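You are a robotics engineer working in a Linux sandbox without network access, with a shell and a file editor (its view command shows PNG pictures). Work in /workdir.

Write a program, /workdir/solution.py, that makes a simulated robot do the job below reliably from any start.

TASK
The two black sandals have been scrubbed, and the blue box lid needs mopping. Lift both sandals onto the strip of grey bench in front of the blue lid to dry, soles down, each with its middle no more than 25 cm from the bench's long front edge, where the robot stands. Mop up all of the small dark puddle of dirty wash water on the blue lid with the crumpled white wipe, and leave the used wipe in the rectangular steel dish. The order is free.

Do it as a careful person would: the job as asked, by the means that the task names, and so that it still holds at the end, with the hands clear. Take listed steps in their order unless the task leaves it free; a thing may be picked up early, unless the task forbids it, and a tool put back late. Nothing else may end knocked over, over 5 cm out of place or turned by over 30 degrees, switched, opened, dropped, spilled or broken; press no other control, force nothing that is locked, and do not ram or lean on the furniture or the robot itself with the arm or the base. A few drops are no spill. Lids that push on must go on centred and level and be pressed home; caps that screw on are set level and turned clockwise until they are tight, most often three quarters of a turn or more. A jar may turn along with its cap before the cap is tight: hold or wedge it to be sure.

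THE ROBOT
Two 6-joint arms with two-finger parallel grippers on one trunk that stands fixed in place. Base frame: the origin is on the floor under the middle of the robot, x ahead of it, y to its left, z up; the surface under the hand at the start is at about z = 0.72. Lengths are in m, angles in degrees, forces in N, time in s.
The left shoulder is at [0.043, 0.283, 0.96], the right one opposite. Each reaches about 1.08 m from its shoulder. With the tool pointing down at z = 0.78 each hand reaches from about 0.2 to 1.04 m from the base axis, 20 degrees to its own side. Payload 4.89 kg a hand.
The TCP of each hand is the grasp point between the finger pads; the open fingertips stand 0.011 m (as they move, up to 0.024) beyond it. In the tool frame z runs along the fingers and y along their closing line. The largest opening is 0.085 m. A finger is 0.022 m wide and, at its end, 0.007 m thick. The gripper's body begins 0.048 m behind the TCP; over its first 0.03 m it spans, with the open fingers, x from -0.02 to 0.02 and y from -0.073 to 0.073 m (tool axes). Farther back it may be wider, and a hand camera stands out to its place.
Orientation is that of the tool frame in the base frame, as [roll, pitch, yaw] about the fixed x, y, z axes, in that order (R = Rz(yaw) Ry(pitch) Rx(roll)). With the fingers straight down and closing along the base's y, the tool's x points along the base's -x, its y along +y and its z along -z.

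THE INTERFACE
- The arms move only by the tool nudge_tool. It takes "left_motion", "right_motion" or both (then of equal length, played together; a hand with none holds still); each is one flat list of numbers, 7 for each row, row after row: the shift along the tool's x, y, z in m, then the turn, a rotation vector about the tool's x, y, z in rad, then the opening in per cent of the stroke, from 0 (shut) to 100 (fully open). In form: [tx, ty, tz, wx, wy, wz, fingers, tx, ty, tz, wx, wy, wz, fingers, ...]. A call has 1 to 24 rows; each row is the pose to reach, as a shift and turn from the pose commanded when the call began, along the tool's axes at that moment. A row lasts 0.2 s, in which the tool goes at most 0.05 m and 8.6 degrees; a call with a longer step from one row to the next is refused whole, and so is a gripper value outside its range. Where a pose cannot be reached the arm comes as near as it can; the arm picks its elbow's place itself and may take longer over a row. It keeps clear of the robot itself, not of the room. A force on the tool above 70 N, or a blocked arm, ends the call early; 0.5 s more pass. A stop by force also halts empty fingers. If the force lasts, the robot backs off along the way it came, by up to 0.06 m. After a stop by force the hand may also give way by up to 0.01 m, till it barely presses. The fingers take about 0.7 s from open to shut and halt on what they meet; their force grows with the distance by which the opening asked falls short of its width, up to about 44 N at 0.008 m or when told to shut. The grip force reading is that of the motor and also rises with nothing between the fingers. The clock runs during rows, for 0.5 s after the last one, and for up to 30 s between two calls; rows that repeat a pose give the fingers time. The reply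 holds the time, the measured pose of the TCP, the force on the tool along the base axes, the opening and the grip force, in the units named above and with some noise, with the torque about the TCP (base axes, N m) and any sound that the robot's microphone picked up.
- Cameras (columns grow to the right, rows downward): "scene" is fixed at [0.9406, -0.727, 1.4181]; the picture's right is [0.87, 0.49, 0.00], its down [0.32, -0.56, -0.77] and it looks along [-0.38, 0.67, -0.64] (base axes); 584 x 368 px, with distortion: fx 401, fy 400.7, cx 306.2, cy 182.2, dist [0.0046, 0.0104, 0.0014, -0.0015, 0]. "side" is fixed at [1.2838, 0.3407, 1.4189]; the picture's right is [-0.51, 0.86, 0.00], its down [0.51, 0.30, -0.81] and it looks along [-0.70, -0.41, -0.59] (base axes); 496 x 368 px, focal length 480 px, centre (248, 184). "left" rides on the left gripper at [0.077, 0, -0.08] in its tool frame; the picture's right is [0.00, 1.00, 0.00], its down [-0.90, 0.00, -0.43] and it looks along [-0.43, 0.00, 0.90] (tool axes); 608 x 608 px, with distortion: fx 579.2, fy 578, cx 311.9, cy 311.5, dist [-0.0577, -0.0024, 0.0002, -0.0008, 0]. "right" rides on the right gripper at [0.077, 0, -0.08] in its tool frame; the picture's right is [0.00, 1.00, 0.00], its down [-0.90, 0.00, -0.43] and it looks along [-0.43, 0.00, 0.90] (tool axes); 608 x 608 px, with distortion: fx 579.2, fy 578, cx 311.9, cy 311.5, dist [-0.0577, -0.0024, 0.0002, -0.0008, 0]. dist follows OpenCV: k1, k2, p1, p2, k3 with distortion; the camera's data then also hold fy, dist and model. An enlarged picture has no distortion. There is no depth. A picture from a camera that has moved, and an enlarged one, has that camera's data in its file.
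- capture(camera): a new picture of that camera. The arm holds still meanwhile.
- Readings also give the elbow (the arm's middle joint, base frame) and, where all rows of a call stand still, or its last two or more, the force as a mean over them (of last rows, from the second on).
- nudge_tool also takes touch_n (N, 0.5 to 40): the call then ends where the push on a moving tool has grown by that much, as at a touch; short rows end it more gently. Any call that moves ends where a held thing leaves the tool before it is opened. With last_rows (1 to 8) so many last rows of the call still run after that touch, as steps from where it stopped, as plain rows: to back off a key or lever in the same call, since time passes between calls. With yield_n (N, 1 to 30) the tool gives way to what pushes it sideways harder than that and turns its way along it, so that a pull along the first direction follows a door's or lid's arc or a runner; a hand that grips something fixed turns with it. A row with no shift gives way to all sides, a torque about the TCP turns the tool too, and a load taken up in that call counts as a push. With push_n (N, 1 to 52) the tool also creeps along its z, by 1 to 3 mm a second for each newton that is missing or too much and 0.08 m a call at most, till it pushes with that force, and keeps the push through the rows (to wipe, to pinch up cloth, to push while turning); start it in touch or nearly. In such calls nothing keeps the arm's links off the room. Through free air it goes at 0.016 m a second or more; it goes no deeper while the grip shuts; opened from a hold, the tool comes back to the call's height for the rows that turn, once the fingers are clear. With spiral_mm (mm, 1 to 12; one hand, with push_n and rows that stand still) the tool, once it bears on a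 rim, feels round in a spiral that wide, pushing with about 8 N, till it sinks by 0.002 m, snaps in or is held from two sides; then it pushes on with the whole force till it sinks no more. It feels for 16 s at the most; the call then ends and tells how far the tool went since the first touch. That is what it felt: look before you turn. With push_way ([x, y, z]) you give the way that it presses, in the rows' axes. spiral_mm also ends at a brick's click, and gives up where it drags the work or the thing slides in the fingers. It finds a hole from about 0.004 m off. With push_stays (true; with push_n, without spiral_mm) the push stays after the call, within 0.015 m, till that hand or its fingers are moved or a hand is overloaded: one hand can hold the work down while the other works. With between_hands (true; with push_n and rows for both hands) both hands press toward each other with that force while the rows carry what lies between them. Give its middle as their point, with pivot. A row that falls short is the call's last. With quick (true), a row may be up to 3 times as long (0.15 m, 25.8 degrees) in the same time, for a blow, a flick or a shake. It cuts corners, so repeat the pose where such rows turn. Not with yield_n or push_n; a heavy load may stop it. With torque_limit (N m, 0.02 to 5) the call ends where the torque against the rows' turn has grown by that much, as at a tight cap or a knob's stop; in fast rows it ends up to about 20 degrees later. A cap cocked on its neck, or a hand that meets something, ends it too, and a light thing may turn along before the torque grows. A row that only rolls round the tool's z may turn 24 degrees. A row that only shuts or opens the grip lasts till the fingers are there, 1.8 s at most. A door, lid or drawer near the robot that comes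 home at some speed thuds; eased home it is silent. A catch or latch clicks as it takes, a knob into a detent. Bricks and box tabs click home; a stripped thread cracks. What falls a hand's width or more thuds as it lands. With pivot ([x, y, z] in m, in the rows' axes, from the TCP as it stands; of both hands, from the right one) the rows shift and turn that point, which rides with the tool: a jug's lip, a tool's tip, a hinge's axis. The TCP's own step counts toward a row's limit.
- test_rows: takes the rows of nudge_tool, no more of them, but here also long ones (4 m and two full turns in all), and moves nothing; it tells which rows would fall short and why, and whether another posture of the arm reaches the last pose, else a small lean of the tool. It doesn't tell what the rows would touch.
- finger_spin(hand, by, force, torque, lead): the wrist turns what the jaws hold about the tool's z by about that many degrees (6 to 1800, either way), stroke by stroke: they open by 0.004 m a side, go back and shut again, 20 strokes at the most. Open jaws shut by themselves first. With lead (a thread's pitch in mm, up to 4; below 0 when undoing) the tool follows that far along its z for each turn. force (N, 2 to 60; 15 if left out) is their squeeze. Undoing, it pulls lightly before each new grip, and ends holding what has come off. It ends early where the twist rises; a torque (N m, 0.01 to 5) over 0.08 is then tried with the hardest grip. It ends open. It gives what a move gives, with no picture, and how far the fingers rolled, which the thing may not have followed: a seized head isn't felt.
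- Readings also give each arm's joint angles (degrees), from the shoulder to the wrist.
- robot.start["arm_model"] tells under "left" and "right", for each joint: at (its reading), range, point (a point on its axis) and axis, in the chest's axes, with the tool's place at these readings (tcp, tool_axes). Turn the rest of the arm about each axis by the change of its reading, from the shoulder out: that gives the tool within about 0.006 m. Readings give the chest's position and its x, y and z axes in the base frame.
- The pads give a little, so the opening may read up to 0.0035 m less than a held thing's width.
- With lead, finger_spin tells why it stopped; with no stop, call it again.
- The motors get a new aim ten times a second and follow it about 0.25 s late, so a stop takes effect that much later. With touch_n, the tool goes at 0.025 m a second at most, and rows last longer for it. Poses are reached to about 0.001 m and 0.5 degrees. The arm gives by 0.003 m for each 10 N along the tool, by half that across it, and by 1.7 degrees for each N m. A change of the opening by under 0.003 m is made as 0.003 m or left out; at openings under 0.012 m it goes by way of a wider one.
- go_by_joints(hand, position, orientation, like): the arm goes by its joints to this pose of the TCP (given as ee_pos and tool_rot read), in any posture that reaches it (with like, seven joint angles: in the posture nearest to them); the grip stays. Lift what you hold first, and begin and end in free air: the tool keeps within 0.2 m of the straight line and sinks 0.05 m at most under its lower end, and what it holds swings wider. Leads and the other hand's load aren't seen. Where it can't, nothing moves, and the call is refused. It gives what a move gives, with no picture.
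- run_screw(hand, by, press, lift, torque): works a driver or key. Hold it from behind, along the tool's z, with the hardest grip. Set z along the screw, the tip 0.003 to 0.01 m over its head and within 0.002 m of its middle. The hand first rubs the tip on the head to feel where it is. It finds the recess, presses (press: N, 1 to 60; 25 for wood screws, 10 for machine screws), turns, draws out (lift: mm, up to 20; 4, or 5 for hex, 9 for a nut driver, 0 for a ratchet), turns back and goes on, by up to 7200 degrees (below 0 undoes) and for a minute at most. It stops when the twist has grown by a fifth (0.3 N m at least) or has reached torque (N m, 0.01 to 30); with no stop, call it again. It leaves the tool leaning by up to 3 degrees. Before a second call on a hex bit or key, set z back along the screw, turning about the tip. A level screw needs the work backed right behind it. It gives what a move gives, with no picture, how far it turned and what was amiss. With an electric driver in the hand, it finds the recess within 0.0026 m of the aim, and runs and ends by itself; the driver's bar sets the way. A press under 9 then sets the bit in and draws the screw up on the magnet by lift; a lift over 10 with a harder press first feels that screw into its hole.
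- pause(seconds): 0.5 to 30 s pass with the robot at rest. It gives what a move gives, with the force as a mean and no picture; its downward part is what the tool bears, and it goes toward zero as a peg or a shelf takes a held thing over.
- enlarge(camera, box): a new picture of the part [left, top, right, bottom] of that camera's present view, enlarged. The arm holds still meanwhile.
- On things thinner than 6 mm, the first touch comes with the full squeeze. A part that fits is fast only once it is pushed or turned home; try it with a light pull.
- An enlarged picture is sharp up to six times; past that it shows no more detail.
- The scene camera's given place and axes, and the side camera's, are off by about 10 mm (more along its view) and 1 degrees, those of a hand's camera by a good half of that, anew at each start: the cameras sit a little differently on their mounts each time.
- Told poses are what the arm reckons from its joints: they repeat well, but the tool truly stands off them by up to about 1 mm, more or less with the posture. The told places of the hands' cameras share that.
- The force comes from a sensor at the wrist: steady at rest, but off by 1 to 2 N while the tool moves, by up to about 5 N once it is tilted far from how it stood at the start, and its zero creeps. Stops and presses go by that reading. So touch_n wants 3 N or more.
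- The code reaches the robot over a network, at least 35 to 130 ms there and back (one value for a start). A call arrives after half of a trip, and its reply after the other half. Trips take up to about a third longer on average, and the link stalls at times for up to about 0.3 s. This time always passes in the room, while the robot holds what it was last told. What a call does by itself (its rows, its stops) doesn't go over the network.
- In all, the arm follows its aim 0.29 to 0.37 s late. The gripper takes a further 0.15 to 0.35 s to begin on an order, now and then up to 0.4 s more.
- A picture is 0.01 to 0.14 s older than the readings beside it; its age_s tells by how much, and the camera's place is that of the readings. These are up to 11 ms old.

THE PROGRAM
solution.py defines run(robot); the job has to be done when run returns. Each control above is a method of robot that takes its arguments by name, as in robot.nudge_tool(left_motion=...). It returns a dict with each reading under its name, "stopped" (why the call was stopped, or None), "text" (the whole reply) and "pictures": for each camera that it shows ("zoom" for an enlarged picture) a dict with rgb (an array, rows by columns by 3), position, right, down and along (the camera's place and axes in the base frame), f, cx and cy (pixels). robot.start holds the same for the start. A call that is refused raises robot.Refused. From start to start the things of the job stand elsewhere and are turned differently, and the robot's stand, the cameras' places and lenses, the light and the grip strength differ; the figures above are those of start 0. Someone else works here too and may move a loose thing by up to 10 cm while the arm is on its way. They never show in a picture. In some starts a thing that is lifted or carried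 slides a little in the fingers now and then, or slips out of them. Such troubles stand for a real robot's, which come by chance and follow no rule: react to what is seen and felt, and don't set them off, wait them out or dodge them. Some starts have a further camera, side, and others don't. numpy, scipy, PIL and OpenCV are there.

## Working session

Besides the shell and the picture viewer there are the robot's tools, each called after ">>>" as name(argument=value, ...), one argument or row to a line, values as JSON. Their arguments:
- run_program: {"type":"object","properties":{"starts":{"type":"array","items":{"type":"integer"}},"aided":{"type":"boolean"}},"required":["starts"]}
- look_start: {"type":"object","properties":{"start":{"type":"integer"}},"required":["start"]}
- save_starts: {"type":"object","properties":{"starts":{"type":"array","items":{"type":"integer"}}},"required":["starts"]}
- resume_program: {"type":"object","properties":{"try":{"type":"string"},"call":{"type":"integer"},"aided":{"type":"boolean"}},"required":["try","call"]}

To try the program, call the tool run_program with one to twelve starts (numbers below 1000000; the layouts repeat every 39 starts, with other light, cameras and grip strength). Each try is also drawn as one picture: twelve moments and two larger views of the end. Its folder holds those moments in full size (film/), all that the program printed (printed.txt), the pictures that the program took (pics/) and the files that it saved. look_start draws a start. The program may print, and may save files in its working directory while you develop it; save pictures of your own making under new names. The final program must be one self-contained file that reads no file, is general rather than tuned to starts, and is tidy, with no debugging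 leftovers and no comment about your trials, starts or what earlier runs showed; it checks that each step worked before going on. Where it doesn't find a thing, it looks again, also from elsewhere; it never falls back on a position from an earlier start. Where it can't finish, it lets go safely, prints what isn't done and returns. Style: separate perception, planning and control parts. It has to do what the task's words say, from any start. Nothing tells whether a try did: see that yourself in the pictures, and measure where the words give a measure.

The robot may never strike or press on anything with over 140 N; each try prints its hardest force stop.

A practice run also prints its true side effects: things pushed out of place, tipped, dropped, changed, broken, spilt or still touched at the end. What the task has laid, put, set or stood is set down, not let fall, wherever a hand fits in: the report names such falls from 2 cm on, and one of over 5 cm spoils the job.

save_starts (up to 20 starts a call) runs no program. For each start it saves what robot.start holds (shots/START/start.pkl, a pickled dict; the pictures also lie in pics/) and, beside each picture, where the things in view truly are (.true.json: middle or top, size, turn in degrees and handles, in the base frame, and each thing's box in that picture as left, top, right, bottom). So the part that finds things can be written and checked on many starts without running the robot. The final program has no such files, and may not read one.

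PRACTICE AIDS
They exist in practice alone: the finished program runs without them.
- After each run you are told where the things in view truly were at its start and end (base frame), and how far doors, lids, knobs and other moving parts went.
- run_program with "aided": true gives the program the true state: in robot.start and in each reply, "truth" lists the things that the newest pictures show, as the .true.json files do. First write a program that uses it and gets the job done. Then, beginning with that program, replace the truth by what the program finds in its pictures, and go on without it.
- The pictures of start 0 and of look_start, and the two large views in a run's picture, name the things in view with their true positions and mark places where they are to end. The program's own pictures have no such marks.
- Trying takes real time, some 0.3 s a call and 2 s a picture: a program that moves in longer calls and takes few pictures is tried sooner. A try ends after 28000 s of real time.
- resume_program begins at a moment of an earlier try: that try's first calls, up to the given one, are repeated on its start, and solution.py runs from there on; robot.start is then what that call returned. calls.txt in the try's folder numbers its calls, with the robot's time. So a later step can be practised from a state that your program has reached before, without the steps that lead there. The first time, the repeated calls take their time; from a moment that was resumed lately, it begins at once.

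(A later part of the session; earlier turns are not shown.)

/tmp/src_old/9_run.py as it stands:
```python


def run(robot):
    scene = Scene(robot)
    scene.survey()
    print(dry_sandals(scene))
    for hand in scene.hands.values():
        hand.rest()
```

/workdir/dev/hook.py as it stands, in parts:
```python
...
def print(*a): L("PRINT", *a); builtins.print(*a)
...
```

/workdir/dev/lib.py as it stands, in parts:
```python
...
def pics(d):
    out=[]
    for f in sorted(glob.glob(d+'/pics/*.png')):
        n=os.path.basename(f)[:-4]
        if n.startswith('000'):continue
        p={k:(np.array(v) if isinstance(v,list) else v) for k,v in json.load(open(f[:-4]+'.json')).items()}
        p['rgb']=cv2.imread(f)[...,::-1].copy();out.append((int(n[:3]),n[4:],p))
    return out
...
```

```bash
cd /workdir; cat src/2_plan.py src/3a_hand.py
```

```text
# ------------------------------------------------------------------------------------------------
# Planning
# ------------------------------------------------------------------------------------------------

OPEN_TIP, SHUT_TIP = 0.011, 0.024       # how far the fingertips stand beyond the TCP
FREE_HEIGHT = 0.135                     # a TCP this high over the bench has its fingers above all things
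CAMERA_PLACE = np.array([0.077, 0.0, -0.08])
CAMERA_AXIS = np.array([-0.43, 0.0, 0.903])


@dataclass(frozen=True)
class Pose:
    """A pose of the TCP: the hand's camera looks toward yaw, the fingers lean that way by tilt."""
    position: np.ndarray
    yaw: float
    tilt: float = 0.0

    @classmethod
    def at_tip(cls, tip, yaw, tilt=0.0, length=OPEN_TIP):
        return cls(tip - length * cls(tip, yaw, tilt).axes[:, 2], yaw, tilt)

    @classmethod
    def looking_at(cls, target, distance, yaw, tilt):
        offset = cls(UP, yaw, tilt).axes @ (distance * CAMERA_AXIS + CAMERA_PLACE)
        return cls([*target[:2], TOP] - offset, yaw, tilt)

    @property
    def axes(self):
        ahead, tilt = heading(self.yaw), np.radians(self.tilt)
        return np.c_[-ahead * np.cos(tilt) - UP * np.sin(tilt), heading(self.yaw + 90),
                     ahead * np.sin(tilt) - UP * np.cos(tilt)]

    @property
    def camera(self):
        return self.position + self.axes @ CAMERA_PLACE

    def shifted(self, offset):
        return Pose(self.position + offset, self.yaw, self.tilt)

    def backed(self, distance):
        return self.shifted(-distance * self.axes[:, 2])

    def at_height(self, height):
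        return self.shifted(UP * (TOP + height - self.position[2]))

    def toward(self, other, share):
        return Pose(self.position + share * (other.position - self.position),
                    self.yaw + share * (other.yaw - self.yaw), self.tilt + share * (other.tilt - self.tilt))


def subdivided(path, step, turn):
    """The poses after the first of a path, with so many between them that no move is over step or turn."""
    poses = []
    for begin, end in zip(path, path[1:]):
        count = math.ceil(max(np.linalg.norm(end.position - begin.position) / step,
                              np.hypot(end.yaw - begin.yaw, end.tilt - begin.tilt) / turn, 1))
        poses += [begin.toward(end, (index + 1) / count) for index in range(count)]
    return poses


class Arm:
    """What an arm can reach with its elbow up and its hand pointing down."""
    HAND_LENGTH, WRIST_LINK, SIDE_OFFSET = 0.242, 0.1, 0.127
    SPAN = (0.22, 0.806)
    ROLL_LIMIT = 169

    def __init__(self, side):
        self.side = side
        self.shoulder = np.array([0.06, 0.42 * side, 0.96])
        self.rest = Pose(np.array([0.42, 0.55 * side, TOP + 0.33]), 0.0)

    def posture(self, pose):
        """The bearing of the arm's plane, the span from shoulder to wrist, and the wrist's roll."""
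        x, y, z = pose.axes.T
        wrist = pose.position - self.HAND_LENGTH * z - self.shoulder
        offset = np.arcsin(min(1.0, self.SIDE_OFFSET / np.hypot(*wrist[:2])))
        plane = bearing(wrist) + self.side * np.degrees(offset)
        link = np.cross(z, heading(plane + 90))
        link /= np.linalg.norm(link)
        joint = wrist - self.WRIST_LINK * link
        roll = np.degrees(np.arctan2(-link @ y, -link @ x))
        return plane, np.hypot(joint @ heading(plane), joint[2]), nearest_turn(roll, pose.yaw - plane)

    def wound(self, pose):
        """The same pose with the yaw that lies in the wrist's range."""
        roll = self.posture(pose)[2]
        return Pose(pose.position, pose.yaw + nearest_turn(roll, 0) - roll, pose.tilt)

    def reaches(self, *poses):
        return all(self.SPAN[0] < span < self.SPAN[1] and abs(roll) < self.ROLL_LIMIT
                   for _, span, roll in map(self.posture, poses))

    def drawn_in(self, pose):
        """The pose, moved level toward the shoulder till it is in reach."""
        inward = heading(bearing(self.shoulder - pose.position))
        options = (pose.shifted(inward * step) for step in np.arange(0, 0.3, 0.005))
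        return next((option for option in options if self.posture(option)[1] < self.SPAN[1]), pose)

    def view_pose(self, target, distance, yaw):
        """A pose that shows the target from as straight above, and as near this yaw, as reach allows."""
        turns = itertools.product(range(-180, 181, 15), range(-25, 26, 5))
        for turn, tilt in sorted(turns, key=lambda option: abs(option[0]) / 6 + option[1]):
            pose = self.wound(Pose.looking_at(target, distance, yaw + turn, tilt))
            if self.reaches(pose):
                return pose
        return self.drawn_in(Pose.looking_at(target, distance, bearing(target[:2] - self.shoulder[:2]), 10))


ARMS = {hand: Arm(side) for hand, side in SIDES.items()}


class Room:
    """How much room the things leave at each place of the workspace."""

    def __init__(self, clutter, outlines):
        taken = np.any([clutter, *map(WORKSPACE.fill, outlines)], axis=0)
        self.room = (ndimage.distance_transform_edt(~taken) - ndimage.distance_transform_edt(taken)) * WORKSPACE.cell

    def at(self, points):
        return WORKSPACE.sample(self.room, points)

    def crowding(self, sandals, wanted):
        """For a sandal at each flat pose: 0 with the wanted room all round, about 1 where it touches."""
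        body = np.r_[SANDAL.outline[::3], SANDAL.outline[::9] * 0.5]
        lack = np.maximum(1 - self.at([placed(body, sandal) for sandal in sandals]) / wanted, 0) ** 2
        return 0.5 * lack.max(axis=1) + 2 * lack.mean(axis=1)


SOLE_WAIST = -0.057     # just behind the strap: the nearest to its middle that the jaws span a sandal
SOLE_ENDS = (           # on a right sandal: the fingertips' place, the way inward, and how poor the hold is
    (0.117, 0.0135, 200, 0.0), (0.12, 0.0025, 180, 0.3), (0.1215, -0.0075, 165, 0.6),
    (-0.112, -0.001, 0, 0.0), (-0.113, 0.017, -40, 0.0), (-0.113, -0.019, 40, 0.0))
FINGER_OUTSIDES = np.array([[x, side * y, z] for x in (-0.011, 0.011) for side in (1, -1)
                            for y, z in ((0.052, 0.005), (0.07, -0.04))])      # tips and knuckles, tool frame
HOVER = 0.08
CARRY_LIFT, TOW_LIFT = 0.03, 0.005
GOAL_DEPTH = 0.17
STRIP_DEPTHS = (0.08, 0.225)


def on_strip(bench, sandal):
    depth, left = bench.local(sandal)
    return STRIP_DEPTHS[0] < depth < STRIP_DEPTHS[1] and abs(left) < bench.local(bench.lid)[1].max() - 0.03


@dataclass(frozen=True)
class SoleGrasp:
    """The jaws round the sole: the fingertips' place and the hand's yaw in the sandal's frame, and its tilt."""
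    hand: str
    tip: tuple
    turn: float
    tilt: float

    def pose(self, sandal):
        return Pose.at_tip(placed([*self.tip, 0.012], sandal), sandal[2] + self.turn, self.tilt)

    def fingers(self, sandal):
        pose = self.pose(sandal)
        return pose.position + FINGER_OUTSIDES @ pose.axes.T

    def strain(self, sandal):
        """Grows as the grasp leans and as it nears the limits of arm and wrist."""
        _, span, roll = ARMS[self.hand].posture(self.pose(sandal))
        return 20 * max(span, 0.7) + abs(abs(self.tilt) - 7) / 5 + abs(roll) / 60

    def failures(self, failed):
        """How many of the failed grasps were at the same place of the sole."""
        return sum(apart(self.tip, other.tip) < 0.001 for other in failed)


def grasps_at(sandal, tip, inward, lean):
    """The grasps with the fingers leaning inward that the wrists allow, each with the span that it asks."""
    for (hand, arm), flip in itertools.product(ARMS.items(), (0, 180)):
        pose = arm.wound(SoleGrasp(hand, tip, inward + flip, -lean if flip else lean).pose(sandal))
        _, span, roll = arm.posture(pose)
        if abs(roll) < arm.ROLL_LIMIT and span > arm.SPAN[0] and pose.camera[2] > TOP + 0.05:
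            yield SoleGrasp(hand, tip, pose.yaw - sandal[2], pose.tilt), max(span, arm.posture(pose.backed(HOVER))[1])


def waist_grasps(sandal):
    for lean in range(0, 21, 5):
        yield from grasps_at(sandal, (SOLE_WAIST + 0.0003 * lean, -0.0017 * sandal[3]), 0, lean)


def end_grasps(sandal):
    mirror = np.copysign(1, sandal[3])
    for (x, y, inward, poorness), lean in itertools.product(SOLE_ENDS, range(0, 41, 10)):
        for grasp, span in grasps_at(sandal, (x, mirror * y), mirror * inward, lean):
            if span < Arm.SPAN[1]:
                yield grasp, poorness


def grasp_lack(sandal, bench, room):
    """By how much a sandal lies too far off, too near the bench's back edge or too near a thing to be lifted."""
    grasp, span = min(waist_grasps(sandal), key=lambda option: option[1])
    fingers = grasp.fingers(sandal)
    return max(span - Arm.SPAN[1], 0.03 - bench.inset(fingers.mean(axis=0)), 0.005 - room.at(fingers).min())


def plan_goal(sandal, grasp, bench, room):
    """A roomy place on the strip before the lid, best with the sandal square to the bench, or None."""
    arm = ARMS[grasp.hand]
    half = bench.local(bench.lid)[1].max() - 0.08
    goals = [np.r_[placed([GOAL_DEPTH, left, 0], bench.front)[:2], yaw, sandal[3]]
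             for left in np.arange(-half, half, 0.02)
             for yaw in nearest_turn(bench.front[2], sandal[2], 180) + np.arange(-180, 181, 15)]
    goals = np.array([goal for goal in goals if arm.reaches(grasp.pose(goal))])
    if not len(goals):
        return None
    costs = (10 * room.crowding(goals, 0.02) + 2 * room.crowding(goals, 0.07)
             + 3 * abs(bench.local(goals)[1] - 0.11 * arm.side)
             + 0.5 * abs(np.sin(np.radians(goals[:, 2] - bench.front[2]))) + abs(goals[:, 2] - sandal[2]) / 200)
    goal = goals[costs.argmin()]
    return goal if room.crowding([goal], 0.02)[0] < 0.5 else None


def plan_route(sandal, goal, grasp, bench, room):
    """The sandal's states on a way to the goal that keeps over the bench and clear of things, or None."""
    aside = np.r_[heading(bearing(goal - sandal) + 90), 0.0]
    routes = []
    for share, offset, turned in itertools.product((0.2, 0.4, 0.6, 0.8), np.arange(-0.2, 0.21, 0.04), (0, 0.5, 1)):
        via = sandal + (goal - sandal) * [share, share, turned, 0] + offset * aside
        route = np.r_[np.linspace(sandal, via, 10), np.linspace(via, goal, 10)[1:]]
        steps = np.linalg.norm(np.diff(route, axis=0) * [1, 1, 0.002, 0], axis=1)
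        if bench.covers(via, 0.05):
            routes.append((steps @ (1 + 20 * room.crowding(route[1:], 0.04)), route))
    for _, route in sorted(routes, key=lambda option: option[0]):
        if ARMS[grasp.hand].reaches(*(grasp.pose(state).shifted(UP * CARRY_LIFT) for state in route)):
            return route[[0, 9, 18]]
    return None


def plan_lift(sandal, bench, room, failed):
    """A grasp at the waist and a route to the strip, or None."""
    if grasp_lack(sandal, bench, room) > 0:
        return None
    grasps = [grasp for grasp, span in waist_grasps(sandal)
              if span <= Arm.SPAN[1] and room.at(grasp.fingers(sandal)).min() > 0.003]
    for grasp in sorted(grasps, key=lambda grasp: grasp.strain(sandal) + 5 * grasp.failures(failed)):
        goal = plan_goal(sandal, grasp, bench, room)
        route = None if goal is None else plan_route(sandal, goal, grasp, bench, room)
        if route is not None:
            return grasp, route
    return None


def plan_tow(sandal, bench, room, failed):
    """A grasp on one end of the sole and a short route to where the sandal can be lifted, or None."""
    grasps = []
    for grasp, poorness in end_grasps(sandal):
        finger_room, camera_room = room.at(grasp.fingers(sandal)).min(), room.at([grasp.pose(sandal).camera])[0]
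        if finger_room > -0.004:
            cramp = 100 * max(0.008 - finger_room, 0) + 20 * max(0.04 - camera_room, 0)
            grasps.append((0.1 * grasp.strain(sandal) + poorness + cramp + 0.5 * grasp.failures(failed), grasp))
    options = []
    for way, length, turn in itertools.product(range(90, 271, 15), (0.03, 0.06, 0.1, 0.14), range(-30, 31, 15)):
        route = np.linspace(sandal, sandal + [*(length * heading(bench.front[2] + way)[:2]), turn, 0], 5)
        if bench.inset(route[1:]).min() < min(bench.inset(sandal), 0.08):
            continue
        cost = (5 * room.crowding(route[1:], 0.03).mean() + 40 * max(grasp_lack(route[-1], bench, room) + 0.015, 0)
                + 4 * length + abs(turn) / 100)
        for strain, grasp in grasps:
            tail = [-0.5 * grasp.tip[0], 0, 0]
            skid = (placed(tail, route[-1]) - placed(tail, sandal)) @ heading(route[2, 2] + 90)
            options.append((cost + strain + 8 * abs(skid), grasp, route[::2]))
    for _, grasp, route in sorted(options, key=lambda option: option[0]):
        if ARMS[grasp.hand].reaches(*map(grasp.pose, route)):
            return grasp, route
    return None


WIPE_RADIUS = 0.06
WIPE_CARRY = 0.068      # height of the TCP that keeps a pinched wipe just off the bench and the dish


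def plan_upright(arm, place, closing, room, yaw_now):
    """An upright pose over a place with the jaws closing along this bearing and room for the camera."""
    yaws = nearest_turn(closing + 90, yaw_now, 180) + np.array([0, 180])
    poses = [arm.wound(Pose(np.r_[place[:2], TOP + WIPE_CARRY], yaw)) for yaw in yaws]

    def cost(pose):
        return abs(pose.yaw - yaw_now) / 180 + 60 * max(0.07 - room.at([pose.camera])[0], 0)

    return min((pose for pose in poses if arm.reaches(pose)), key=cost, default=None)


def plan_pinch(arm, wipe, dish, room, yaw_now):
    """Pose and opening that gather the wipe lengthwise, the fingers clear of things and of the dish's rim."""
    grid = Grid.around(dish, 0.3, 0.002)
    rim = morph(grid.fill(placed(rectangle(DISH_HALF - 0.004), dish)), cv2.MORPH_GRADIENT, grid.disc(0.008))
    shifts = np.arange(-0.04, 0.041, 0.01)
    options = itertools.product(shifts, shifts, range(-90, 90, 15), (100, 70, 45))
    for dx, dy, turn, opening in sorted(options, key=lambda o: 1500 * np.hypot(*o[:2]) + abs(o[2]) / 3 - o[3] / 2):
        pinch = wipe + [dx, dy, turn]
        reach = 0.000425 * opening + 0.007
        swept = placed([[x, y, 0] for x in np.linspace(-reach, reach, 11) for y in (-0.011, 0.011)], pinch)
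        if room.at(swept).min() > 0.02 and not grid.sample(rim.astype(float), swept).any():
            pose = plan_upright(arm, pinch, pinch[2], room, yaw_now)
            if pose is not None:
                return pose, opening
    return None


def plan_carry_height(start, end, room):
    """How high to take the wipe from one place to another: low where nothing stands in the way."""
    return WIPE_CARRY if room.at(np.linspace(start, end, 30)[1:-1]).min() > WIPE_RADIUS - 0.01 else FREE_HEIGHT


class DabPlanner:
    """Learns which parts of the held wipe still soak up water, and aims those at what is left."""

    def __init__(self, grid):
        self.grid = grid
        self.offsets = Grid.around((0, 0), WIPE_RADIUS, grid.cell).points()[..., :2]
        radius = np.linalg.norm(self.offsets, axis=-1)
        self.hope = 0.3 * np.exp(-0.5 * (radius / 0.02) ** 2) + 0.1 * (radius < 0.045)
        self.soaked, self.met = np.zeros((2, *radius.shape))
        self.dabbed = np.zeros(grid.shape)

    def aim(self, wet):
        """Where to rest the wipe next; water that has had fewer dabs comes first."""
        soaked, met = (ndimage.gaussian_filter(raster, 0.002 / self.grid.cell) for raster in (self.soaked, self.met))
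        gains = signal.correlate(wet / (1 + self.dabbed / 4), (soaked + 0.3 * self.hope) / (met + 0.3), "same", "fft")
        return self.grid.place(np.unravel_index(gains.argmax(), gains.shape))

    def learn(self, place, before, after):
        before, after = (self.grid.sample(wet, place + self.offsets) for wet in (before, after))
        self.soaked = 0.9 * self.soaked + before - after
        self.met = 0.9 * self.met + before
        self.dabbed += np.linalg.norm(self.grid.points()[..., :2] - place, axis=-1) < 0.045


# ------------------------------------------------------------------------------------------------
# Control
# ------------------------------------------------------------------------------------------------

ROW_TURN = 7.8


class Trouble(Exception):
    """A move did not work out; the step may be tried again."""


class Failure(Exception):
    """A step cannot be finished."""


class Hand:
    """One arm with its gripper and camera."""

    def __init__(self, robot, name):
        self.robot, self.name, self.arm = robot, name, ARMS[name]
        self.reply = robot.start
        self.opening = 100.0
        self.mount = np.zeros(6)

    def reading(self, what):
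        return np.asarray(self.reply[f"{self.name}_{what}"])

    @property
    def width(self):
        return float(self.reading("gripper_width"))

    @property
    def axes(self):
        return Rotation.from_euler("xyz", self.reading("tool_rot"), degrees=True).as_matrix()

    @property
    def pose(self):
        _, y, z = self.axes.T
        yaw = bearing(y) - 90
        tilt = np.degrees(np.arctan2(z @ heading(yaw), -z[2]))
        return self.arm.wound(Pose(self.reading("ee_pos"), yaw, tilt))

    def send(self, rows, openings=None, **options):
        """Play rows of shift and turn; False where the robot stopped them."""
        openings = openings or [self.opening] * len(rows)
        motion = [float(value) for row, opening in zip(rows, openings) for value in (*row, opening)]
        self.reply = self.robot.nudge_tool(**{f"{self.name}_motion": motion}, **options)
        return not self.reply["stopped"]

    def follow(self, *path, step=0.048, **options):
        """Go through the poses in straight lines; False where the robot stopped on the way."""
        for _ in range(12):
            start, axes = self.pose, self.axes
            poses = subdivided((start, *path), step, ROW_TURN)
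            rows = [np.r_[(pose.position - start.position) @ axes,
                          Rotation.from_matrix(axes.T @ pose.axes).as_rotvec()] for pose in poses[:20]]
            lead = math.ceil(np.degrees(np.linalg.norm(rows[0][3:])) / (ROW_TURN + 0.5))
            rows = [rows[0] * index / lead for index in range(1, lead)] + rows
            if not self.send(rows[:24], **options):
                return False
            path = poses[20:]
            if not path:
                return True
        return False

    def fly(self, goal):
        """Go to a pose by way of the free air over the things."""
        goal = self.arm.wound(goal)
        rises = [pose.at_height(FREE_HEIGHT) for pose in (self.pose, goal) if pose.position[2] < TOP + FREE_HEIGHT]
        way = subdivided((self.pose, *rises, goal), 0.042, ROW_TURN - 0.5)
        if not self.follow(*map(self.arm.drawn_in, way)):
            raise Trouble(f"the {self.name} hand was stopped on its way")

    def check_at(self, goal, tolerance=0.006):
        if np.linalg.norm(self.pose.position - goal.position) > tolerance:
            self.follow(self.arm.wound(goal))
        if np.linalg.norm(self.pose.position - goal.position) > tolerance:
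            raise Trouble(f"the {self.name} hand did not reach its aim")

    def grip(self, *openings, **options):
        """Take the jaws through these openings, in per cent, and keep them at the last."""
        self.opening = openings[-1]
        for _ in range(3):
            if self.send(np.zeros((len(openings) + 1, 6)), [*openings, self.opening], **options):
                return
            openings = [self.opening]

    def load(self):
        """Force and torque on the resting hand, along the base's axes."""
        self.send(np.zeros((2, 6)))
        return np.array([self.reading("wrist_force"), self.reading("ft_torque")])

    def capture(self):
        return View(self.robot.capture(camera=self.name)["pictures"][self.name], self.mount)

    def rest(self):
        if np.linalg.norm(self.pose.position - self.arm.rest.position) > 0.05:
            self.fly(self.arm.rest)
```

```bash
cd /workdir; cat src/3d_wipe.py src/9_run.py
```

```text
DAB_HEIGHT = SHUT_TIP + 0.0022      # the wipe just touches: a firmer dab or a stroke spreads the water
DRY_AREA = 3e-6                     # m2 of standing water, or as much in thin films, that count as nothing
MOST_DABS = 40
MOST_OVERHANG = 0.0003              # m2 of the wipe, a corner's tip, that may stand out over the dish's rim


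class Mop:
    """The wipe, in one hand or on the bench."""

    def __init__(self, scene):
        self.scene = scene
        self.hand = None
        self.gripped = False

    @property
    def held(self):
        return self.gripped and self.hand.width > 0.0009

    def fetch(self):
        """Find the wipe and pinch it up, unless it is in the fingers."""
        for _ in range(6):
            if self.held:
                return
            try:
                self.let_go()
                self.pinch(self.scene.inspect_wipe())
            except Trouble as trouble:
                print(f"Trying again: {trouble}.")
        if not self.held:
            raise Failure("the wipe could not be picked up")

    def pinch(self, wipe):
        scene = self.scene
        hand = self.hand = scene.take(self.hand.name) if self.hand else scene.nearest_hand(wipe)
        plan = plan_pinch(hand.arm, wipe, scene.dish, scene.room_over_dish(), hand.pose.yaw)
        if plan is None:
            raise Trouble("there is no room to pinch the wipe")
        pose, opening = plan
        hover = pose.at_height(0.11)
        hand.fly(hover)
        if all(apart(seen, wipe) > 0.025 for seen, _, _ in scene.wipes_in(hand.capture())):
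            if apart(scene.inspect_wipe(), wipe) > 0.012:
                raise Trouble("the wipe is no longer where it was seen")
            scene.take(hand.name).fly(hover)
        hand.opening = opening
        hand.follow(pose.at_height(0.055))
        hand.follow(pose.at_height(0.0), step=0.005, touch_n=4)
        if hand.pose.position[2] > TOP + 0.034:
            raise Trouble("the fingers met something above the wipe")
        hand.grip(opening * 2 / 3, opening / 3, 0, push_n=4)
        self.gripped = True
        hand.follow(pose, step=0.015)
        if not self.held:
            raise Trouble("the wipe did not come up")

    def carry(self, goal):
        hand = self.hand
        goal = hand.arm.wound(goal)
        height = plan_carry_height(hand.pose.position, goal.position, self.scene.room_over_dish())
        hand.follow(hand.pose.at_height(height), goal.at_height(height), goal, step=0.03)
        if not self.held:
            raise Trouble("the wipe slipped out of the fingers")
        hand.check_at(goal)

    def dab(self, place, aside):
        """Rest the wipe on the lid at this place for a while, and bring it back aside."""
        down = self.hand.arm.drawn_in(Pose(np.r_[place, TOP + DAB_HEIGHT], self.hand.pose.yaw))
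        lowering = [down.shifted(UP * rise) for rise in (0.036, 0.024, 0.012, 0.004)]
        self.scene.wipe_soiled = True
        if self.hand.follow(*lowering, *[down] * 15):
            self.hand.follow(*lowering[2::-2], self.hand.arm.wound(aside))
        if apart(self.hand.pose.position, aside.position) > 0.01 or not self.held:
            self.carry(aside)

    def let_go(self):
        """Leave the fingers empty and open, and the wipe lying where the hand is."""
        hand = self.hand
        if hand is None or hand.opening == 100:
            return
        if self.held:
            hand.follow(hand.pose.at_height(SHUT_TIP - 0.004), step=0.005, touch_n=4)
        low = hand.pose
        if self.gripped:
            self.scene.wipe = np.r_[low.position[:2], low.yaw + 90]
            self.gripped = False
            hand.grip(50)
            hand.follow(low.shifted(UP * 0.015))
            hand.grip(20)           # this sheds the folds that cling to the fingers' backs
        hand.follow(low.at_height(max(0.07, hand.pose.position[2] - TOP)), step=0.015)
        hand.grip(100)


class PuddleWatch:
    """The free hand's camera, looking at the puddle from two sides in turn."""

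    def __init__(self, scene, mop):
        self.mop = mop
        self.hand = next(hand for hand in scene.hands.values() if hand is not mop.hand)
        self.grid = Grid.around(scene.puddle, (0.085, 0.1), 0.001)
        centre = np.r_[scene.puddle, TOP]
        outward = scene.bench.front[2] + 90 * self.hand.arm.side
        # A dab pushes water along the jaws' closing line, so that line runs parallel to the lid's near edge.
        self.aside = Pose(centre - 0.17 * heading(outward) + UP * WIPE_CARRY, scene.bench.front[2])
        mop.carry(self.aside)
        self.posts = []
        for swing in (30, 5, -20):
            way = outward + swing * self.hand.arm.side
            pose = Pose(centre + 0.21 * heading(way) + UP * 0.24, way + 180, 5)
            self.hand.fly(pose)
            self.posts.append((pose, WaterGauge(self.hand.capture(), self.grid)))
        self.posts = sorted(self.posts, key=lambda post: -post[1].clarity)[:2]

    def wetness(self):
        pose, gauge = self.posts[0]
        if apart(self.hand.pose.position, pose.position) > 0.002:
            self.hand.fly(pose)
        return gauge.wetness(self.hand.capture())

    def is_dry(self, wet, dabs):
        """The faintest marks count for less the longer they outlast the dabbing: the lid has its own."""
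        return wet.sum() * self.grid.cell ** 2 < DRY_AREA * max(1, dabs / 4 - 3)

    def change_sides(self):
        self.posts.reverse()


def mop_puddle(scene, mop):
    """Dab at the water till none shows from either side; True then."""
    while scene.puddle is None:
        scene.search("the puddle")
    scene.inspect_dish()
    watch = None
    dabs = 0
    for _ in range(6):
        try:
            mop.fetch()
            watch = watch or PuddleWatch(scene, mop)
            mop.carry(watch.aside)
            planner = DabPlanner(watch.grid)
            wet = watch.wetness()
            while dabs < MOST_DABS:
                if watch.is_dry(wet, dabs):
                    watch.change_sides()
                    wet = watch.wetness()
                    if watch.is_dry(wet, dabs):
                        return True
                place = planner.aim(wet)
                dabs += 1
                mop.dab(place, watch.aside)
                before, wet = wet, watch.wetness()
                planner.learn(place, before, wet)
            return False
        except Trouble as trouble:
            print(f"Trying again: {trouble}.")
    return False


def stow_wipe(scene, mop):
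    """Lay the wipe in the dish; True once it has been seen lying there."""
    scene.wipe_soiled = True
    for _ in range(4):
        try:
            mop.fetch()
            hand = scene.take(mop.hand.name)
            pose = plan_upright(hand.arm, scene.dish, scene.dish[2], scene.room_over_dish(), hand.pose.yaw)
            if pose is None:
                raise Trouble("the dish lies out of reach")
            mop.carry(pose)
            mop.let_go()
            overhang = scene.wipe_overhang()
            if overhang is not None and overhang < MOST_OVERHANG:
                return True
            print("The wipe is not well inside the dish; taking it anew.")
        except Trouble as trouble:
            print(f"Trying again: {trouble}.")
    return False


def attempt(robot, step, *arguments):
    """What a step returns, or False where it gave up."""
    try:
        return step(*arguments)
    except (Trouble, Failure, robot.Refused) as trouble:
        print(f"Giving up a step: {trouble}.")
        return False


def do_job(robot, scene, mop):
    """For each part of the job, whether it was seen to be done."""
    while scene.bench is None:
        scene.search("the bench with the blue lid")
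    attempt(robot, dry_sandals, scene)
    mopped = attempt(robot, mop_puddle, scene, mop)
    stowed = attempt(robot, stow_wipe, scene, mop)
    attempt(robot, mop.let_go)
    for sandal in list(scene.sandals):
        attempt(robot, scene.inspect_sandal, sandal)
    return attempt(robot, dry_sandals, scene), mopped, stowed


def run(robot):
    scene = Scene(robot)
    results = attempt(robot, do_job, robot, scene, Mop(scene)) or (False,) * 3
    for hand in scene.hands.values():
        attempt(robot, hand.rest)
    parts = ("both sandals on the strip", "the puddle mopped up", "the wipe in the dish")
    for part, done in zip(parts, results):
        print(f"{'Done' if done else 'Not done'}: {part}.")
```

```bash
cd /workdir; cat src/3b_scene.py; cat dev/lib.py; cat dev/y1.py; cat dev/hook.py
```

```text
class Scene:
    """What the hands' cameras have shown of the bench, kept up to date by looking again."""
    SURVEY = {"left": [(0.42, 0.42), (0.42, 0.1), (0.8, 0.4), (0.85, 0.08)],
              "right": [(0.42, -0.2), (0.48, -0.48), (0.8, -0.45), (0.86, -0.15)]}
    PUDDLE_VIEWS = [  # aim beside the puddle, distance, yaw of the left hand, tilt
        ((0, 0), 0.45, -150, -25), ((0, 0), 0.24, -150, -10), ((0, 0), 0.26, -90, 10),
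        ((0.04, 0.04), 0.26, -30, -20), ((-0.03, -0.03), 0.28, 30, 5), ((0, 0), 0.4, 30, -5)]
    SANDAL_VIEWS = [(0.55, -170), (0.42, -120), (0.55, -60), (0.42, 0), (0.55, 60), (0.42, 110)]    # distance, yaw
    CLOSE_VIEWS = [(0.36, 0), (0.45, 90), (0.55, -90), (0.45, 0)]                                   # distance, turn
    MOST_SURVEYS = 5

    def __init__(self, robot):
        self.hands = {name: Hand(robot, name) for name in SIDES}
        self.bench = self.puddle = self.dish = self.wipe = None
        self.clutter, self.white_ware = np.zeros((2, *WORKSPACE.shape), bool)
        self.sandals = []
        self.wipe_soiled = False
        self.surveys = 0

    def take(self, name):
        """The hand of this name, with the other one out of its way."""
        for hand in self.hands.values():
            if hand.name != name:
                hand.rest()
        return self.hands[name]

    def nearest_hand(self, place):
        return self.take(min(ARMS, key=lambda name: apart(ARMS[name].shoulder, place)))

    def look(self, hand, target, distance, yaw):
        hand.fly(hand.arm.view_pose(np.asarray(target), distance, yaw))
        return hand.capture()

    def survey(self):
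        """Look over the whole bench, each time from other sides, and find all things anew."""
        views = []
        swing = (0, 50, -50)[self.surveys % 3]
        self.surveys += 1
        for name, targets in self.SURVEY.items():
            hand = self.take(name)
            views += [self.look(hand, target, 0.55, swing - hand.arm.side * 120 * (target[0] > 0.7))
                      for target in targets]
        self.find_bench(views)
        if self.bench is None:
            return
        self.puddle = self.puddle if self.puddle is not None else find_puddle(views, self.bench.lid)
        for name in reversed(SIDES):
            if not self.hands[name].mount.any():
                fits = self.mount_fits(self.take(name), views)
                self.hands[name].mount[:] = next((mount for mount in fits if mount is not None), 0)
        self.find_bench(views)
        self.find_things(views)

    def find_bench(self, views):
        lid = find_lid(views)
        front = None if lid is None else find_front_edge(views, lid)
        if front is not None:
            self.bench = Bench(lid, front)

    def mount_fits(self, hand, survey):
        """Tries at how the hand's camera sits on its mount: from views of the puddle, then of each sandal."""
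        side = hand.arm.side
        if self.puddle is not None:
            views = []
            for aside, distance, yaw, tilt in self.PUDDLE_VIEWS:
                hand.fly(hand.arm.drawn_in(Pose.looking_at(self.puddle + aside, distance, side * yaw, tilt)))
                views.append(hand.capture())
            yield fit_mount_on_puddle(views, self.puddle)
        self.find_sandals(survey)
        for sandal in sorted(self.sandals, key=lambda sandal: apart(sandal, hand.arm.shoulder)):
            views = [self.look(hand, sandal, distance, side * yaw) for distance, yaw in self.SANDAL_VIEWS]
            yield fit_mount_on_sandal(views, self.bench, sandal)

    def find_sandals(self, views):
        self.sandals = []
        for view in views:
            self.note_sandals(find_sandals(view, self.bench))

    def find_things(self, views):
        self.find_sandals(views)
        dish = clearest(dish for view in views for dish in find_dishes(view, self.bench, self.sandals))
        self.dish = self.dish if dish is None else dish
        if self.wipe_soiled:        # the clutter stays as first seen, lest the wipe be taken for a part of it
            self.wipe = clearest(wipe for view in views for wipe in self.wipes_in(view))
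            return
        elsewhere = self.outlines() + [self.bench.lid]
        self.wipe = clearest(wipe for view in views for wipe in find_clean_wipes(view, self.bench, elsewhere))
        self.clutter, self.white_ware = find_clutter(views, self.bench), find_white_ware(views, self.bench)
        for outline in self.outlines() + self.wipe_outline():
            self.clutter &= ~WORKSPACE.fill(outline, 0.03)

    def note_sandals(self, seen):
        for sandal in seen:
            self.sandals = [known for known in self.sandals if apart(known, sandal) > 0.085] + [sandal]
            self.clutter &= ~WORKSPACE.fill(placed(SANDAL.outline, sandal), 0.03)

    def forget_sandal(self, sandal):
        self.sandals = self.other_sandals(sandal)

    def other_sandals(self, sandal):
        return [known for known in self.sandals if sandal is None or apart(known, sandal) > 0.03]

    def outlines(self, but=None):
        """The outlines of the sandals and the dish."""
        outlines = [placed(SANDAL.outline, sandal) for sandal in self.other_sandals(but)]
        return outlines + ([] if self.dish is None else [placed(rectangle(DISH_HALF), self.dish)])

    def wipe_outline(self):
        return [] if self.wipe is None else [placed(rectangle(WIPE_HALF), self.wipe)]

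    def room_for(self, sandal):
        puddle = [] if self.puddle is None else [placed(rectangle((0.025, 0.025)), [*self.puddle, 0])]
        return Room(self.clutter | self.white_ware, self.outlines(but=sandal) + puddle + self.wipe_outline())

    def room_over_dish(self):
        """The room that the things leave which are taller than the dish."""
        return Room(self.clutter, [placed(SANDAL.outline, sandal) for sandal in self.sandals])

    def wipes_in(self, view):
        """What this view shows that is like the wipe and not a part of the clutter."""
        near_clutter = ndimage.maximum_filter(self.clutter, 9)
        for find in (find_crumpled_wipes,) if self.wipe_soiled else (find_clean_wipes, find_crumpled_wipes):
            wipes = [wipe for wipe in find(view, self.bench, self.outlines())
                     if not WORKSPACE.sample(near_clutter, wipe[0][None])[0]]
            if wipes:
                return wipes
        return []

    def inspect_sandal(self, guess):
        """Look from above for the sandal last known at this state; its state now, or None."""
        self.forget_sandal(guess)
        for distance, turn in ((0.42, 0), (0.45, 0), (0.55, 90), (0.55, -90)):
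            hand = self.nearest_hand(guess)
            view = self.look(hand, guess, distance, nearest_turn(guess[2], hand.pose.yaw, 180) + turn)
            seen = [sandal for sandal in find_sandals(view, self.bench)
                    if all(apart(sandal, other) > 0.03 for other in self.sandals)]
            if seen:
                guess = min(seen, key=lambda sandal: apart(sandal, guess))
                if share_shown(view, placed(SANDAL.outline, guess)) > 0.8:
                    self.note_sandals([guess])
                    return guess
        return None

    def close_view(self, thing, distance, turn):
        hand = self.nearest_hand(thing)
        return self.look(hand, thing, distance, hand.pose.yaw + turn)

    def inspect_dish(self):
        """Find the dish in a close view; that view."""
        while True:
            for distance, turn in () if self.dish is None else self.CLOSE_VIEWS:
                view = self.close_view(self.dish, distance, turn)
                dish = clearest(find_dishes(view, self.bench, self.sandals, self.dish))
                if dish is not None:
                    self.dish = dish
                    return view
            self.search("the dish")

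    def inspect_wipe(self):
        """Find the wipe in a close view; its flat pose."""
        while True:
            if self.wipe_soiled and self.wipe_overhang() is not None:
                return self.wipe
            for distance, turn in () if self.wipe is None else self.CLOSE_VIEWS:
                wipes = self.wipes_in(self.close_view(self.wipe, distance, turn))
                if wipes:
                    self.wipe, _, whole = max(wipes, key=lambda wipe: wipe[1])
                    if whole:
                        return self.wipe
            self.search("the wipe")

    def wipe_overhang(self):
        """Look at the dish: how much of the wipe lies beyond its rim, or None where the dish is empty."""
        seen = find_wipe_on_dish(self.inspect_dish(), self.dish)
        if seen is None:
            return None
        self.wipe, overhang = seen
        return overhang

    def search(self, what):
        """Survey the bench for something that is missing, as long as there is hope."""
        if self.surveys >= self.MOST_SURVEYS:
            raise Failure(f"{what} was not found")
        self.survey()
import glob as _g
for _f in sorted(_g.glob('src/[01]*.py')):exec(compile(open(_f).read(),_f,'exec'))
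import pickle,sys,glob,time
sys.path.insert(0,'dev');from mont import mont
np.set_printoptions(precision=4,suppress=True,linewidth=170)
def load(d):
    V=pickle.load(open(d+'/views.pkl','rb'));M={h:np.zeros(6) for h in SIDES}
    return [(tag,h,View(p,M[h]),{t['name']:t for t in tr}) for tag,h,p,tr in V],M
def load2(d):
    V,M,B,extra=pickle.load(open(d+'/views2.pkl','rb'));out=[];T={}
    for tag,h,p,tr in V:
        p=dict(p);p['rgb']=cv2.imdecode(p['rgb'],1);T=dict(T);T.update({t['name']:t for t in tr})
        out.append((tag,h,View(p,M[h] if M else np.zeros(6)),T))
    return out,B and Bench(*B[:2]),B and B[2],extra
def wipe_sets():
    for s,(rows,M,B,puddle) in pickle.load(open('dev/wipes.pkl','rb')).items():
        def gen(rows=rows,M=M):
            for i,tag,h,p,T in rows:
                p=dict(p);p['rgb']=cv2.imdecode(p['rgb'],1)
                yield i,tag,h,View(p,M[h]),T
        yield s,gen,Bench(*B[:2]),puddle
import json,os
def pics(d):
    out=[]
    for f in sorted(glob.glob(d+'/pics/*.png')):
        n=os.path.basename(f)[:-4]
        if n.startswith('000'):continue
        p={k:(np.array(v) if isinstance(v,list) else v) for k,v in json.load(open(f[:-4]+'.json')).items()}
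        p['rgb']=cv2.imread(f)[...,::-1].copy();out.append((int(n[:3]),n[4:],p))
    return out
def replay(d):
    """Views with fitted mounts, the puddle, and the watch's gauges and readings, from a plain run's pictures."""
    P=pics(d);M={h:np.zeros(6) for h in SIDES};V=[(n,h,View(p,M[h])) for n,h,p in P]
    sv=[v for n,h,v in V[:8]];puddle=find_puddle(sv,find_lid(sv))
    for h,vs in(('right',V[8:14]),('left',V[14:20])):
        m=fit_mount_on_puddle([v for _,_,v in vs],puddle)
        if m is not None:M[h][:]=m
    lid=find_lid(sv);bench=Bench(lid,find_front_edge(sv,lid))
    g=Grid.around(puddle,(.085,.1),.001)
    W=[(n,v) for n,h,v in V[20:] if abs(v.picture['position'][2]-1.05)<.025 and abs(v.picture['along'][2]+.94)<.02 and abs(apart(v.picture['position'],puddle)-.145)<.03]
    G=[(v,WaterGauge(v,g)) for n,v in W[:3]]
    R=[(n,v,min(G,key=lambda x:np.linalg.norm(x[0].picture['position']-v.picture['position']))[1]) for n,v in W[3:]]
    return V,bench,puddle,g,G,R
exec(open('dev/lib.py').read())
V,bench,puddle,g,G,R=replay(sys.argv[1])
print(puddle,[round(float(x[1].clarity),2) for x in G],*['%.0f'%ga.wetness(v).sum() for n,v,ga in R])
ims=[];lab=[]
for i in map(int,sys.argv[2:]):
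    n,v,ga=R[i];w=ga.wetness(v)
    ims+=[v.flatten(g)[0][...,::-1].clip(0,255).astype(np.uint8),np.dstack([(w>0)*120+w*135,w*255,~ga.usable*120]).clip(0,255).astype(np.uint8)];lab+=[str(i),'%.0f'%w.sum()]
mont(ims,'view/a.png',6,1.3,lab)


# ---- development hook (not part of the final program) ----
import builtins, pickle, time, traceback
np.set_printoptions(precision=4, suppress=True, linewidth=200)
_log = open("log.txt", "w"); _S = {"clock": 0, "truth": {}, "views": [], "last": None}
def L(*a): builtins.print("%6.1f" % _S["clock"], *a, file=_log, flush=True)
def print(*a): L("PRINT", *a); builtins.print(*a)
class _Robot:
    def __init__(s, r): s.r = r; s.start = r.start; s.Refused = r.Refused; s.n = 0
    def __getattr__(s, name):
        def call(**k):
            r = getattr(s.r, name)(**k); s.n += 1
            _S["clock"] = r.get("clock", _S["clock"]); _S["last"] = r
            for t in r.get("truth") or []: _S["truth"][t["name"]] = t
            if name == "capture":
                import sys
                f = sys._getframe(); tags = []
                while f: tags.append(f.f_code.co_name); f = f.f_back
                pic = dict(r["pictures"][k["camera"]]); pic["rgb"] = cv2.imencode(".png", pic["rgb"])[1]
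                _S["views"].append(("/".join(tags[2:5]), k["camera"], pic, r.get("truth") or []))
            if name == "nudge_tool":
                h = "left" if "left_motion" in k else "right"
                o = {a: b for a, b in k.items() if "motion" not in a and a != "push_way"}
                if r["stopped"] or r[h + "_ee_pos"][2] < .80:
                    L("   #%d" % s.n, h, r[h + "_ee_pos"], "F", r[h + "_wrist_force"], "w", r[h + "_gripper_width"], r[h + "_finger_force"], o or "", _held(r, h), (r["stopped"] or "")[:110])
            return r
        return call
def _held(r, h):
    out = ""
    for t in r.get("truth") or []:
        if "centre" in t and apart(t["centre"], r[h + "_ee_pos"]) < .14:
            if "sandal" in t["name"]: out += " S[%.3f %.3f %d t%d f%d]" % (*t["centre"][:2], t["yaw"], t["tilt"], 1000 * (t["foot_top_z"][0] - .72))
            if "wipe" in t["name"]: out += " W[%.3f %.3f %.3f lo%d top%d]" % (*t["centre"], 1000 * (min(c[2] for c in t["own_corners"]) - .72), 1000 * (t["top_z"] - .72))
    return out
def _brief(v):
    if isinstance(v, SoleGrasp): return "%s %d,%d T%d t%d" % (v.hand, *(1e3 * np.array(v.tip)), round(v.turn), v.tilt)
    if isinstance(v, np.ndarray) and v.ndim == 2: return v[-1, :3].round(3)
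    if isinstance(v, (tuple, list)): return [_brief(x) for x in v]
    return v
def _err(state, names):
    ts = [_S["truth"][n] for n in names if n in _S["truth"]]
    if state is None or not ts: return ""
    t = min(ts, key=lambda t: apart(t["centre"], state))
    return "ERR %s dyaw %.1f tilt %s z %s" % (np.round((state[:2] - t["centre"][:2]) * 1e3, 1), nearest_turn(state[2] - t.get("yaw", 0), 0, 360 if len(names) > 1 else 180), t.get("tilt"), t["centre"][2])
_SN = ["black left sandal", "black right sandal"]
def _wrap(owner, name, names=None):
    f = owner[name] if isinstance(owner, dict) else getattr(owner, name)
    def g(*a, **k):
        t = time.process_time(); v = f(*a, **k)
        L(name, str(_brief(v)).replace("\n", "").replace("array", ""), _err(v, names) if names else "", "cpu %.1f" % (time.process_time() - t))
        return v
    owner.__setitem__(name, g) if isinstance(owner, dict) else setattr(owner, name, g)
for _n in ("fit_mount_on_puddle", "fit_mount_on_sandal", "plan_lift", "plan_tow", "plan_pinch", "plan_carry_height", "dry_sandals", "mop_puddle", "stow_wipe"): _wrap(globals(), _n)
_wrap(Scene, "inspect_sandal", _SN); _wrap(Scene, "inspect_wipe", ["white wipe"]); _wrap(Scene, "wipes_in"); _wrap(Scene, "wipe_overhang")
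_fd = find_dishes
def find_dishes(*a):
    v = _fd(*a)
    if "scene" in _S: L("find_dishes", [(round(x[1], 2), _err(x[0], ["steel dish for used swabs"])) for x in v])
    return v
_wt = WaterGauge.wetness
def _wetness(s, view):
    v = _wt(s, view); L("wet %.0f max %.2f clarity %.2f" % (v.sum(), v.max(), s.clarity)); return v
WaterGauge.wetness = _wetness
_ft = Scene.find_things
def _find_things(s, views):
    _ft(s, views); _S["scene"] = s
    L("things", s.bench.front, s.puddle, [_err(x, _SN) for x in s.sandals], "dish", _err(s.dish, ["steel dish for used swabs"]), "wipe", s.wipe, _err(s.wipe, ["white wipe"]))
Scene.find_things = _find_things
_run = run
def run(robot):
    try: _run(_Robot(robot))
    except Exception: L(traceback.format_exc()); builtins.print('CRASH', traceback.format_exc()[-200:])
    finally:
        s = _S.get("scene")
        pickle.dump((_S["views"], s and {h: s.hands[h].mount for h in SIDES}, s and (s.bench.lid, s.bench.front, s.clutter), _S.get("extra")), open("views2.pkl", "wb")); L("end")

_dab = Mop.dab
def _dab2(s, place, aside):
    L("dab", (1e3 * (place - s.scene.puddle)).round()); _S.setdefault("extra", []).append((len(_S["views"]), place, s.scene.puddle)); _dab(s, place, aside)
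Mop.dab = _dab2
```

```bash
cd /workdir; cat runs/037_start29/printed.txt; cat runs/037_start29/calls.txt | cut -c1-140 | sed -n 1,110p; ls runs/037_start29 runs/037_start29/pics | head -80
```

```text
Trying again: the sandal is no longer where it was seen.
The wipe is not well inside the dish; taking it anew.
Done: both sandals on the strip.
Not done: the puddle mopped up.
Done: the wipe in the dish.
1 2.7 s nudge_tool
2 4.8 s nudge_tool
3 4.8 s capture
4 7.1 s nudge_tool
5 7.2 s capture
6 11.2 s nudge_tool
7 11.3 s capture
8 13.6 s nudge_tool
9 13.6 s capture
10 18.3 s nudge_tool
11 19.1 s nudge_tool
12 21.6 s nudge_tool
13 21.6 s capture
14 23.7 s nudge_tool
15 23.8 s capture
16 27.8 s nudge_tool
17 27.9 s capture
18 31.0 s nudge_tool
19 31.1 s capture
20 33.7 s nudge_tool
21 33.8 s capture
22 36.3 s nudge_tool
23 36.4 s capture
24 38.8 s nudge_tool
25 38.9 s capture
26 41.6 s nudge_tool
27 41.6 s capture
28 44.1 s nudge_tool
29 44.1 s capture
30 45.8 s nudge_tool
31 45.8 s capture
32 50.3 s nudge_tool
33 55.0 s nudge_tool
34 56.0 s nudge_tool
35 56.0 s capture
36 57.8 s nudge_tool
37 57.8 s capture
38 60.3 s nudge_tool
39 60.4 s capture
40 63.1 s nudge_tool
41 63.2 s capture
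42 65.6 s nudge_tool
43 65.7 s capture
44 67.0 s nudge_tool
45 67.0 s capture
46 90.3 s nudge_tool
47 90.3 s capture
48 94.5 s nudge_tool
49 94.5 s capture
50 96.5 s nudge_tool
51 96.6 s capture
52 100.5 s nudge_tool
53 103.6 s nudge_tool
54 104.6 s nudge_tool
55 106.1 s nudge_tool
56 107.2 s nudge_tool
57 109.8 s nudge_tool
58 111.7 s nudge_tool
59 112.8 s nudge_tool
60 123.2 s nudge_tool
61 124.1 s nudge_tool
62 126.0 s nudge_tool
63 128.0 s nudge_tool
64 129.9 s nudge_tool
65 131.7 s nudge_tool
66 131.8 s capture
67 138.1 s nudge_tool
68 138.2 s capture
69 145.9 s nudge_tool
70 151.4 s nudge_tool
71 153.6 s nudge_tool
72 153.6 s capture
73 158.3 s nudge_tool
74 159.6 s nudge_tool
75 164.2 s nudge_tool
76 164.2 s capture
77 169.7 s nudge_tool
78 173.9 s nudge_tool
79 174.0 s capture
80 179.6 s nudge_tool
81 184.3 s nudge_tool
82 185.3 s nudge_tool
83 185.4 s capture
84 191.0 s nudge_tool
85 191.1 s capture
86 194.3 s nudge_tool
87 195.3 s nudge_tool
88 196.8 s nudge_tool
89 198.0 s nudge_tool
90 200.5 s nudge_tool
91 202.0 s nudge_tool
92 206.7 s nudge_tool
93 207.5 s nudge_tool
94 209.6 s nudge_tool
95 211.4 s nudge_tool
96 213.3 s nudge_tool
97 213.4 s capture
98 215.4 s nudge_tool
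99 215.4 s capture
100 221.7 s nudge_tool
101 223.6 s nudge_tool
102 223.6 s capture
103 226.8 s nudge_tool
104 227.8 s nudge_tool
105 229.3 s nudge_tool
106 230.3 s nudge_tool
107 232.5 s nudge_tool
108 233.7 s nudge_tool
109 234.8 s nudge_tool
110 250.9 s nudge_tool
runs/037_start29:
calls.txt
film
film.png
pics
printed.txt
solution.py

runs/037_start29/pics:
000_left.json
000_left.png
000_right.json
000_right.png
000_scene.json
000_scene.png
000_side.json
000_side.png
003_left.json
003_left.png
006_left.json
006_left.png
008_left.json
008_left.png
011_left.json
011_left.png
016_right.json
016_right.png
018_right.json
018_right.png
021_right.json
021_right.png
023_right.json
023_right.png
026_right.json
026_right.png
028_right.json
028_right.png
031_right.json
031_right.png
033_right.json
033_right.png
036_right.json
036_right.png
038_right.json
038_right.png
044_left.json
044_left.png
046_left.json
046_left.png
048_left.json
048_left.png
051_left.json
051_left.png
053_left.json
053_left.png
055_left.json
055_left.png
058_left.json
058_left.png
060_left.json
060_left.png
063_left.json
063_left.png
082_left.json
082_left.png
085_left.json
085_left.png
090_right.json
090_right.png
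096_left.json
096_left.png
100_right.json
100_right.png
105_right.json
105_right.png
107_right.json
107_right.png
121_right.json
121_right.png
123_right.json
```

```bash
cd /workdir; python3 - <<'E'
exec(open('dev/lib.py').read())
P=pics('runs/037_start29')
for n,h,p in P[20:50]: print(n,h,p['position'],p['along'])
print(len(P)); print([ (n,h) for n,h,p in P[-14:]])
E
ls runs/037_start29/film
```

```text
58 left [0.753  0.2416 1.1407] [ 0.0021  0.0124 -0.9999]
60 left [0.7495 0.2406 0.9083] [ 0.054   0.3427 -0.9379]
63 left [0.7516 0.2421 1.1405] [ 0.0021  0.0126 -0.9999]
82 left [0.4538 0.3154 1.1399] [ 0.0116  0.0035 -0.9999]
85 left [0.9583 0.0099 1.137 ] [-0.0146  0.0035 -0.9999]
90 right [0.881  0.014  0.9126] [-0.2536  0.1001 -0.9621]
96 left [0.9572 0.0143 1.1385] [-0.0084  0.0064 -1.    ]
100 right [ 0.8991 -0.003   1.1665] [-0.0067 -0.0156 -0.9999]
105 right [ 0.9026 -0.0092  1.1399] [-0.0037 -0.0043 -1.    ]
107 right [ 0.8249 -0.013   0.9139] [-0.2524  0.0848 -0.9639]
121 right [ 0.8048 -0.01    1.1394] [-0.0133  0.0021 -0.9999]
123 right [ 0.803  -0.0092  1.1404] [-0.0073 -0.005  -1.    ]
127 right [ 0.7812 -0.0119  0.9025] [ 0.4247  0.0189 -0.9051]
145 left [0.4542 0.0965 1.1418] [ 0.0102 -0.0027 -0.9999]
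148 right [ 0.8492 -0.2997  1.0783] [ 0.0017 -0.0081 -1.    ]
150 right [ 0.7845 -0.3762  1.0798] [ 0.0021 -0.0074 -1.    ]
153 right [ 0.8498 -0.3371  0.9097] [-0.3578 -0.2427 -0.9016]
162 left [0.5807 0.3314 1.0327] [ 0.2514 -0.4324 -0.8659]
164 left [0.7005 0.3687 1.0321] [ 0.049  -0.5084 -0.8598]
166 left [0.8279 0.3528 1.032 ] [-0.1759 -0.4758 -0.8618]
169 left [0.7015 0.3709 1.0318] [ 0.0454 -0.5101 -0.8589]
174 left [0.7021 0.3702 1.0315] [ 0.0431 -0.5104 -0.8589]
178 left [0.7019 0.3702 1.0316] [ 0.0433 -0.5105 -0.8588]
183 left [0.7017 0.3706 1.0317] [ 0.0435 -0.5104 -0.8589]
187 left [0.7019 0.3699 1.0317] [ 0.0432 -0.5105 -0.8588]
192 left [0.7018 0.3699 1.0319] [ 0.0433 -0.5105 -0.8588]
196 left [0.7016 0.3705 1.0319] [ 0.0435 -0.5104 -0.8589]
200 left [0.7017 0.3702 1.0317] [ 0.0434 -0.5104 -0.8589]
205 left [0.7019 0.3699 1.0318] [ 0.0433 -0.5104 -0.8589]
209 left [0.7017 0.3702 1.0317] [ 0.0434 -0.5104 -0.8589]
88
[(317, 'left'), (321, 'left'), (325, 'left'), (330, 'left'), (334, 'left'), (338, 'left'), (342, 'left'), (353, 'right'), (355, 'right'), (357, 'right'), (359, 'right'), (374, 'right'), (377, 'left'), (379, 'left')]
00_0s.png
01_28s.png
02_50s.png
03_104s.png
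04_138s.png
05_174s.png
06_222s.png
07_280s.png
08_350s.png
09_466s.png
10_578s.png
11_712s.png
```

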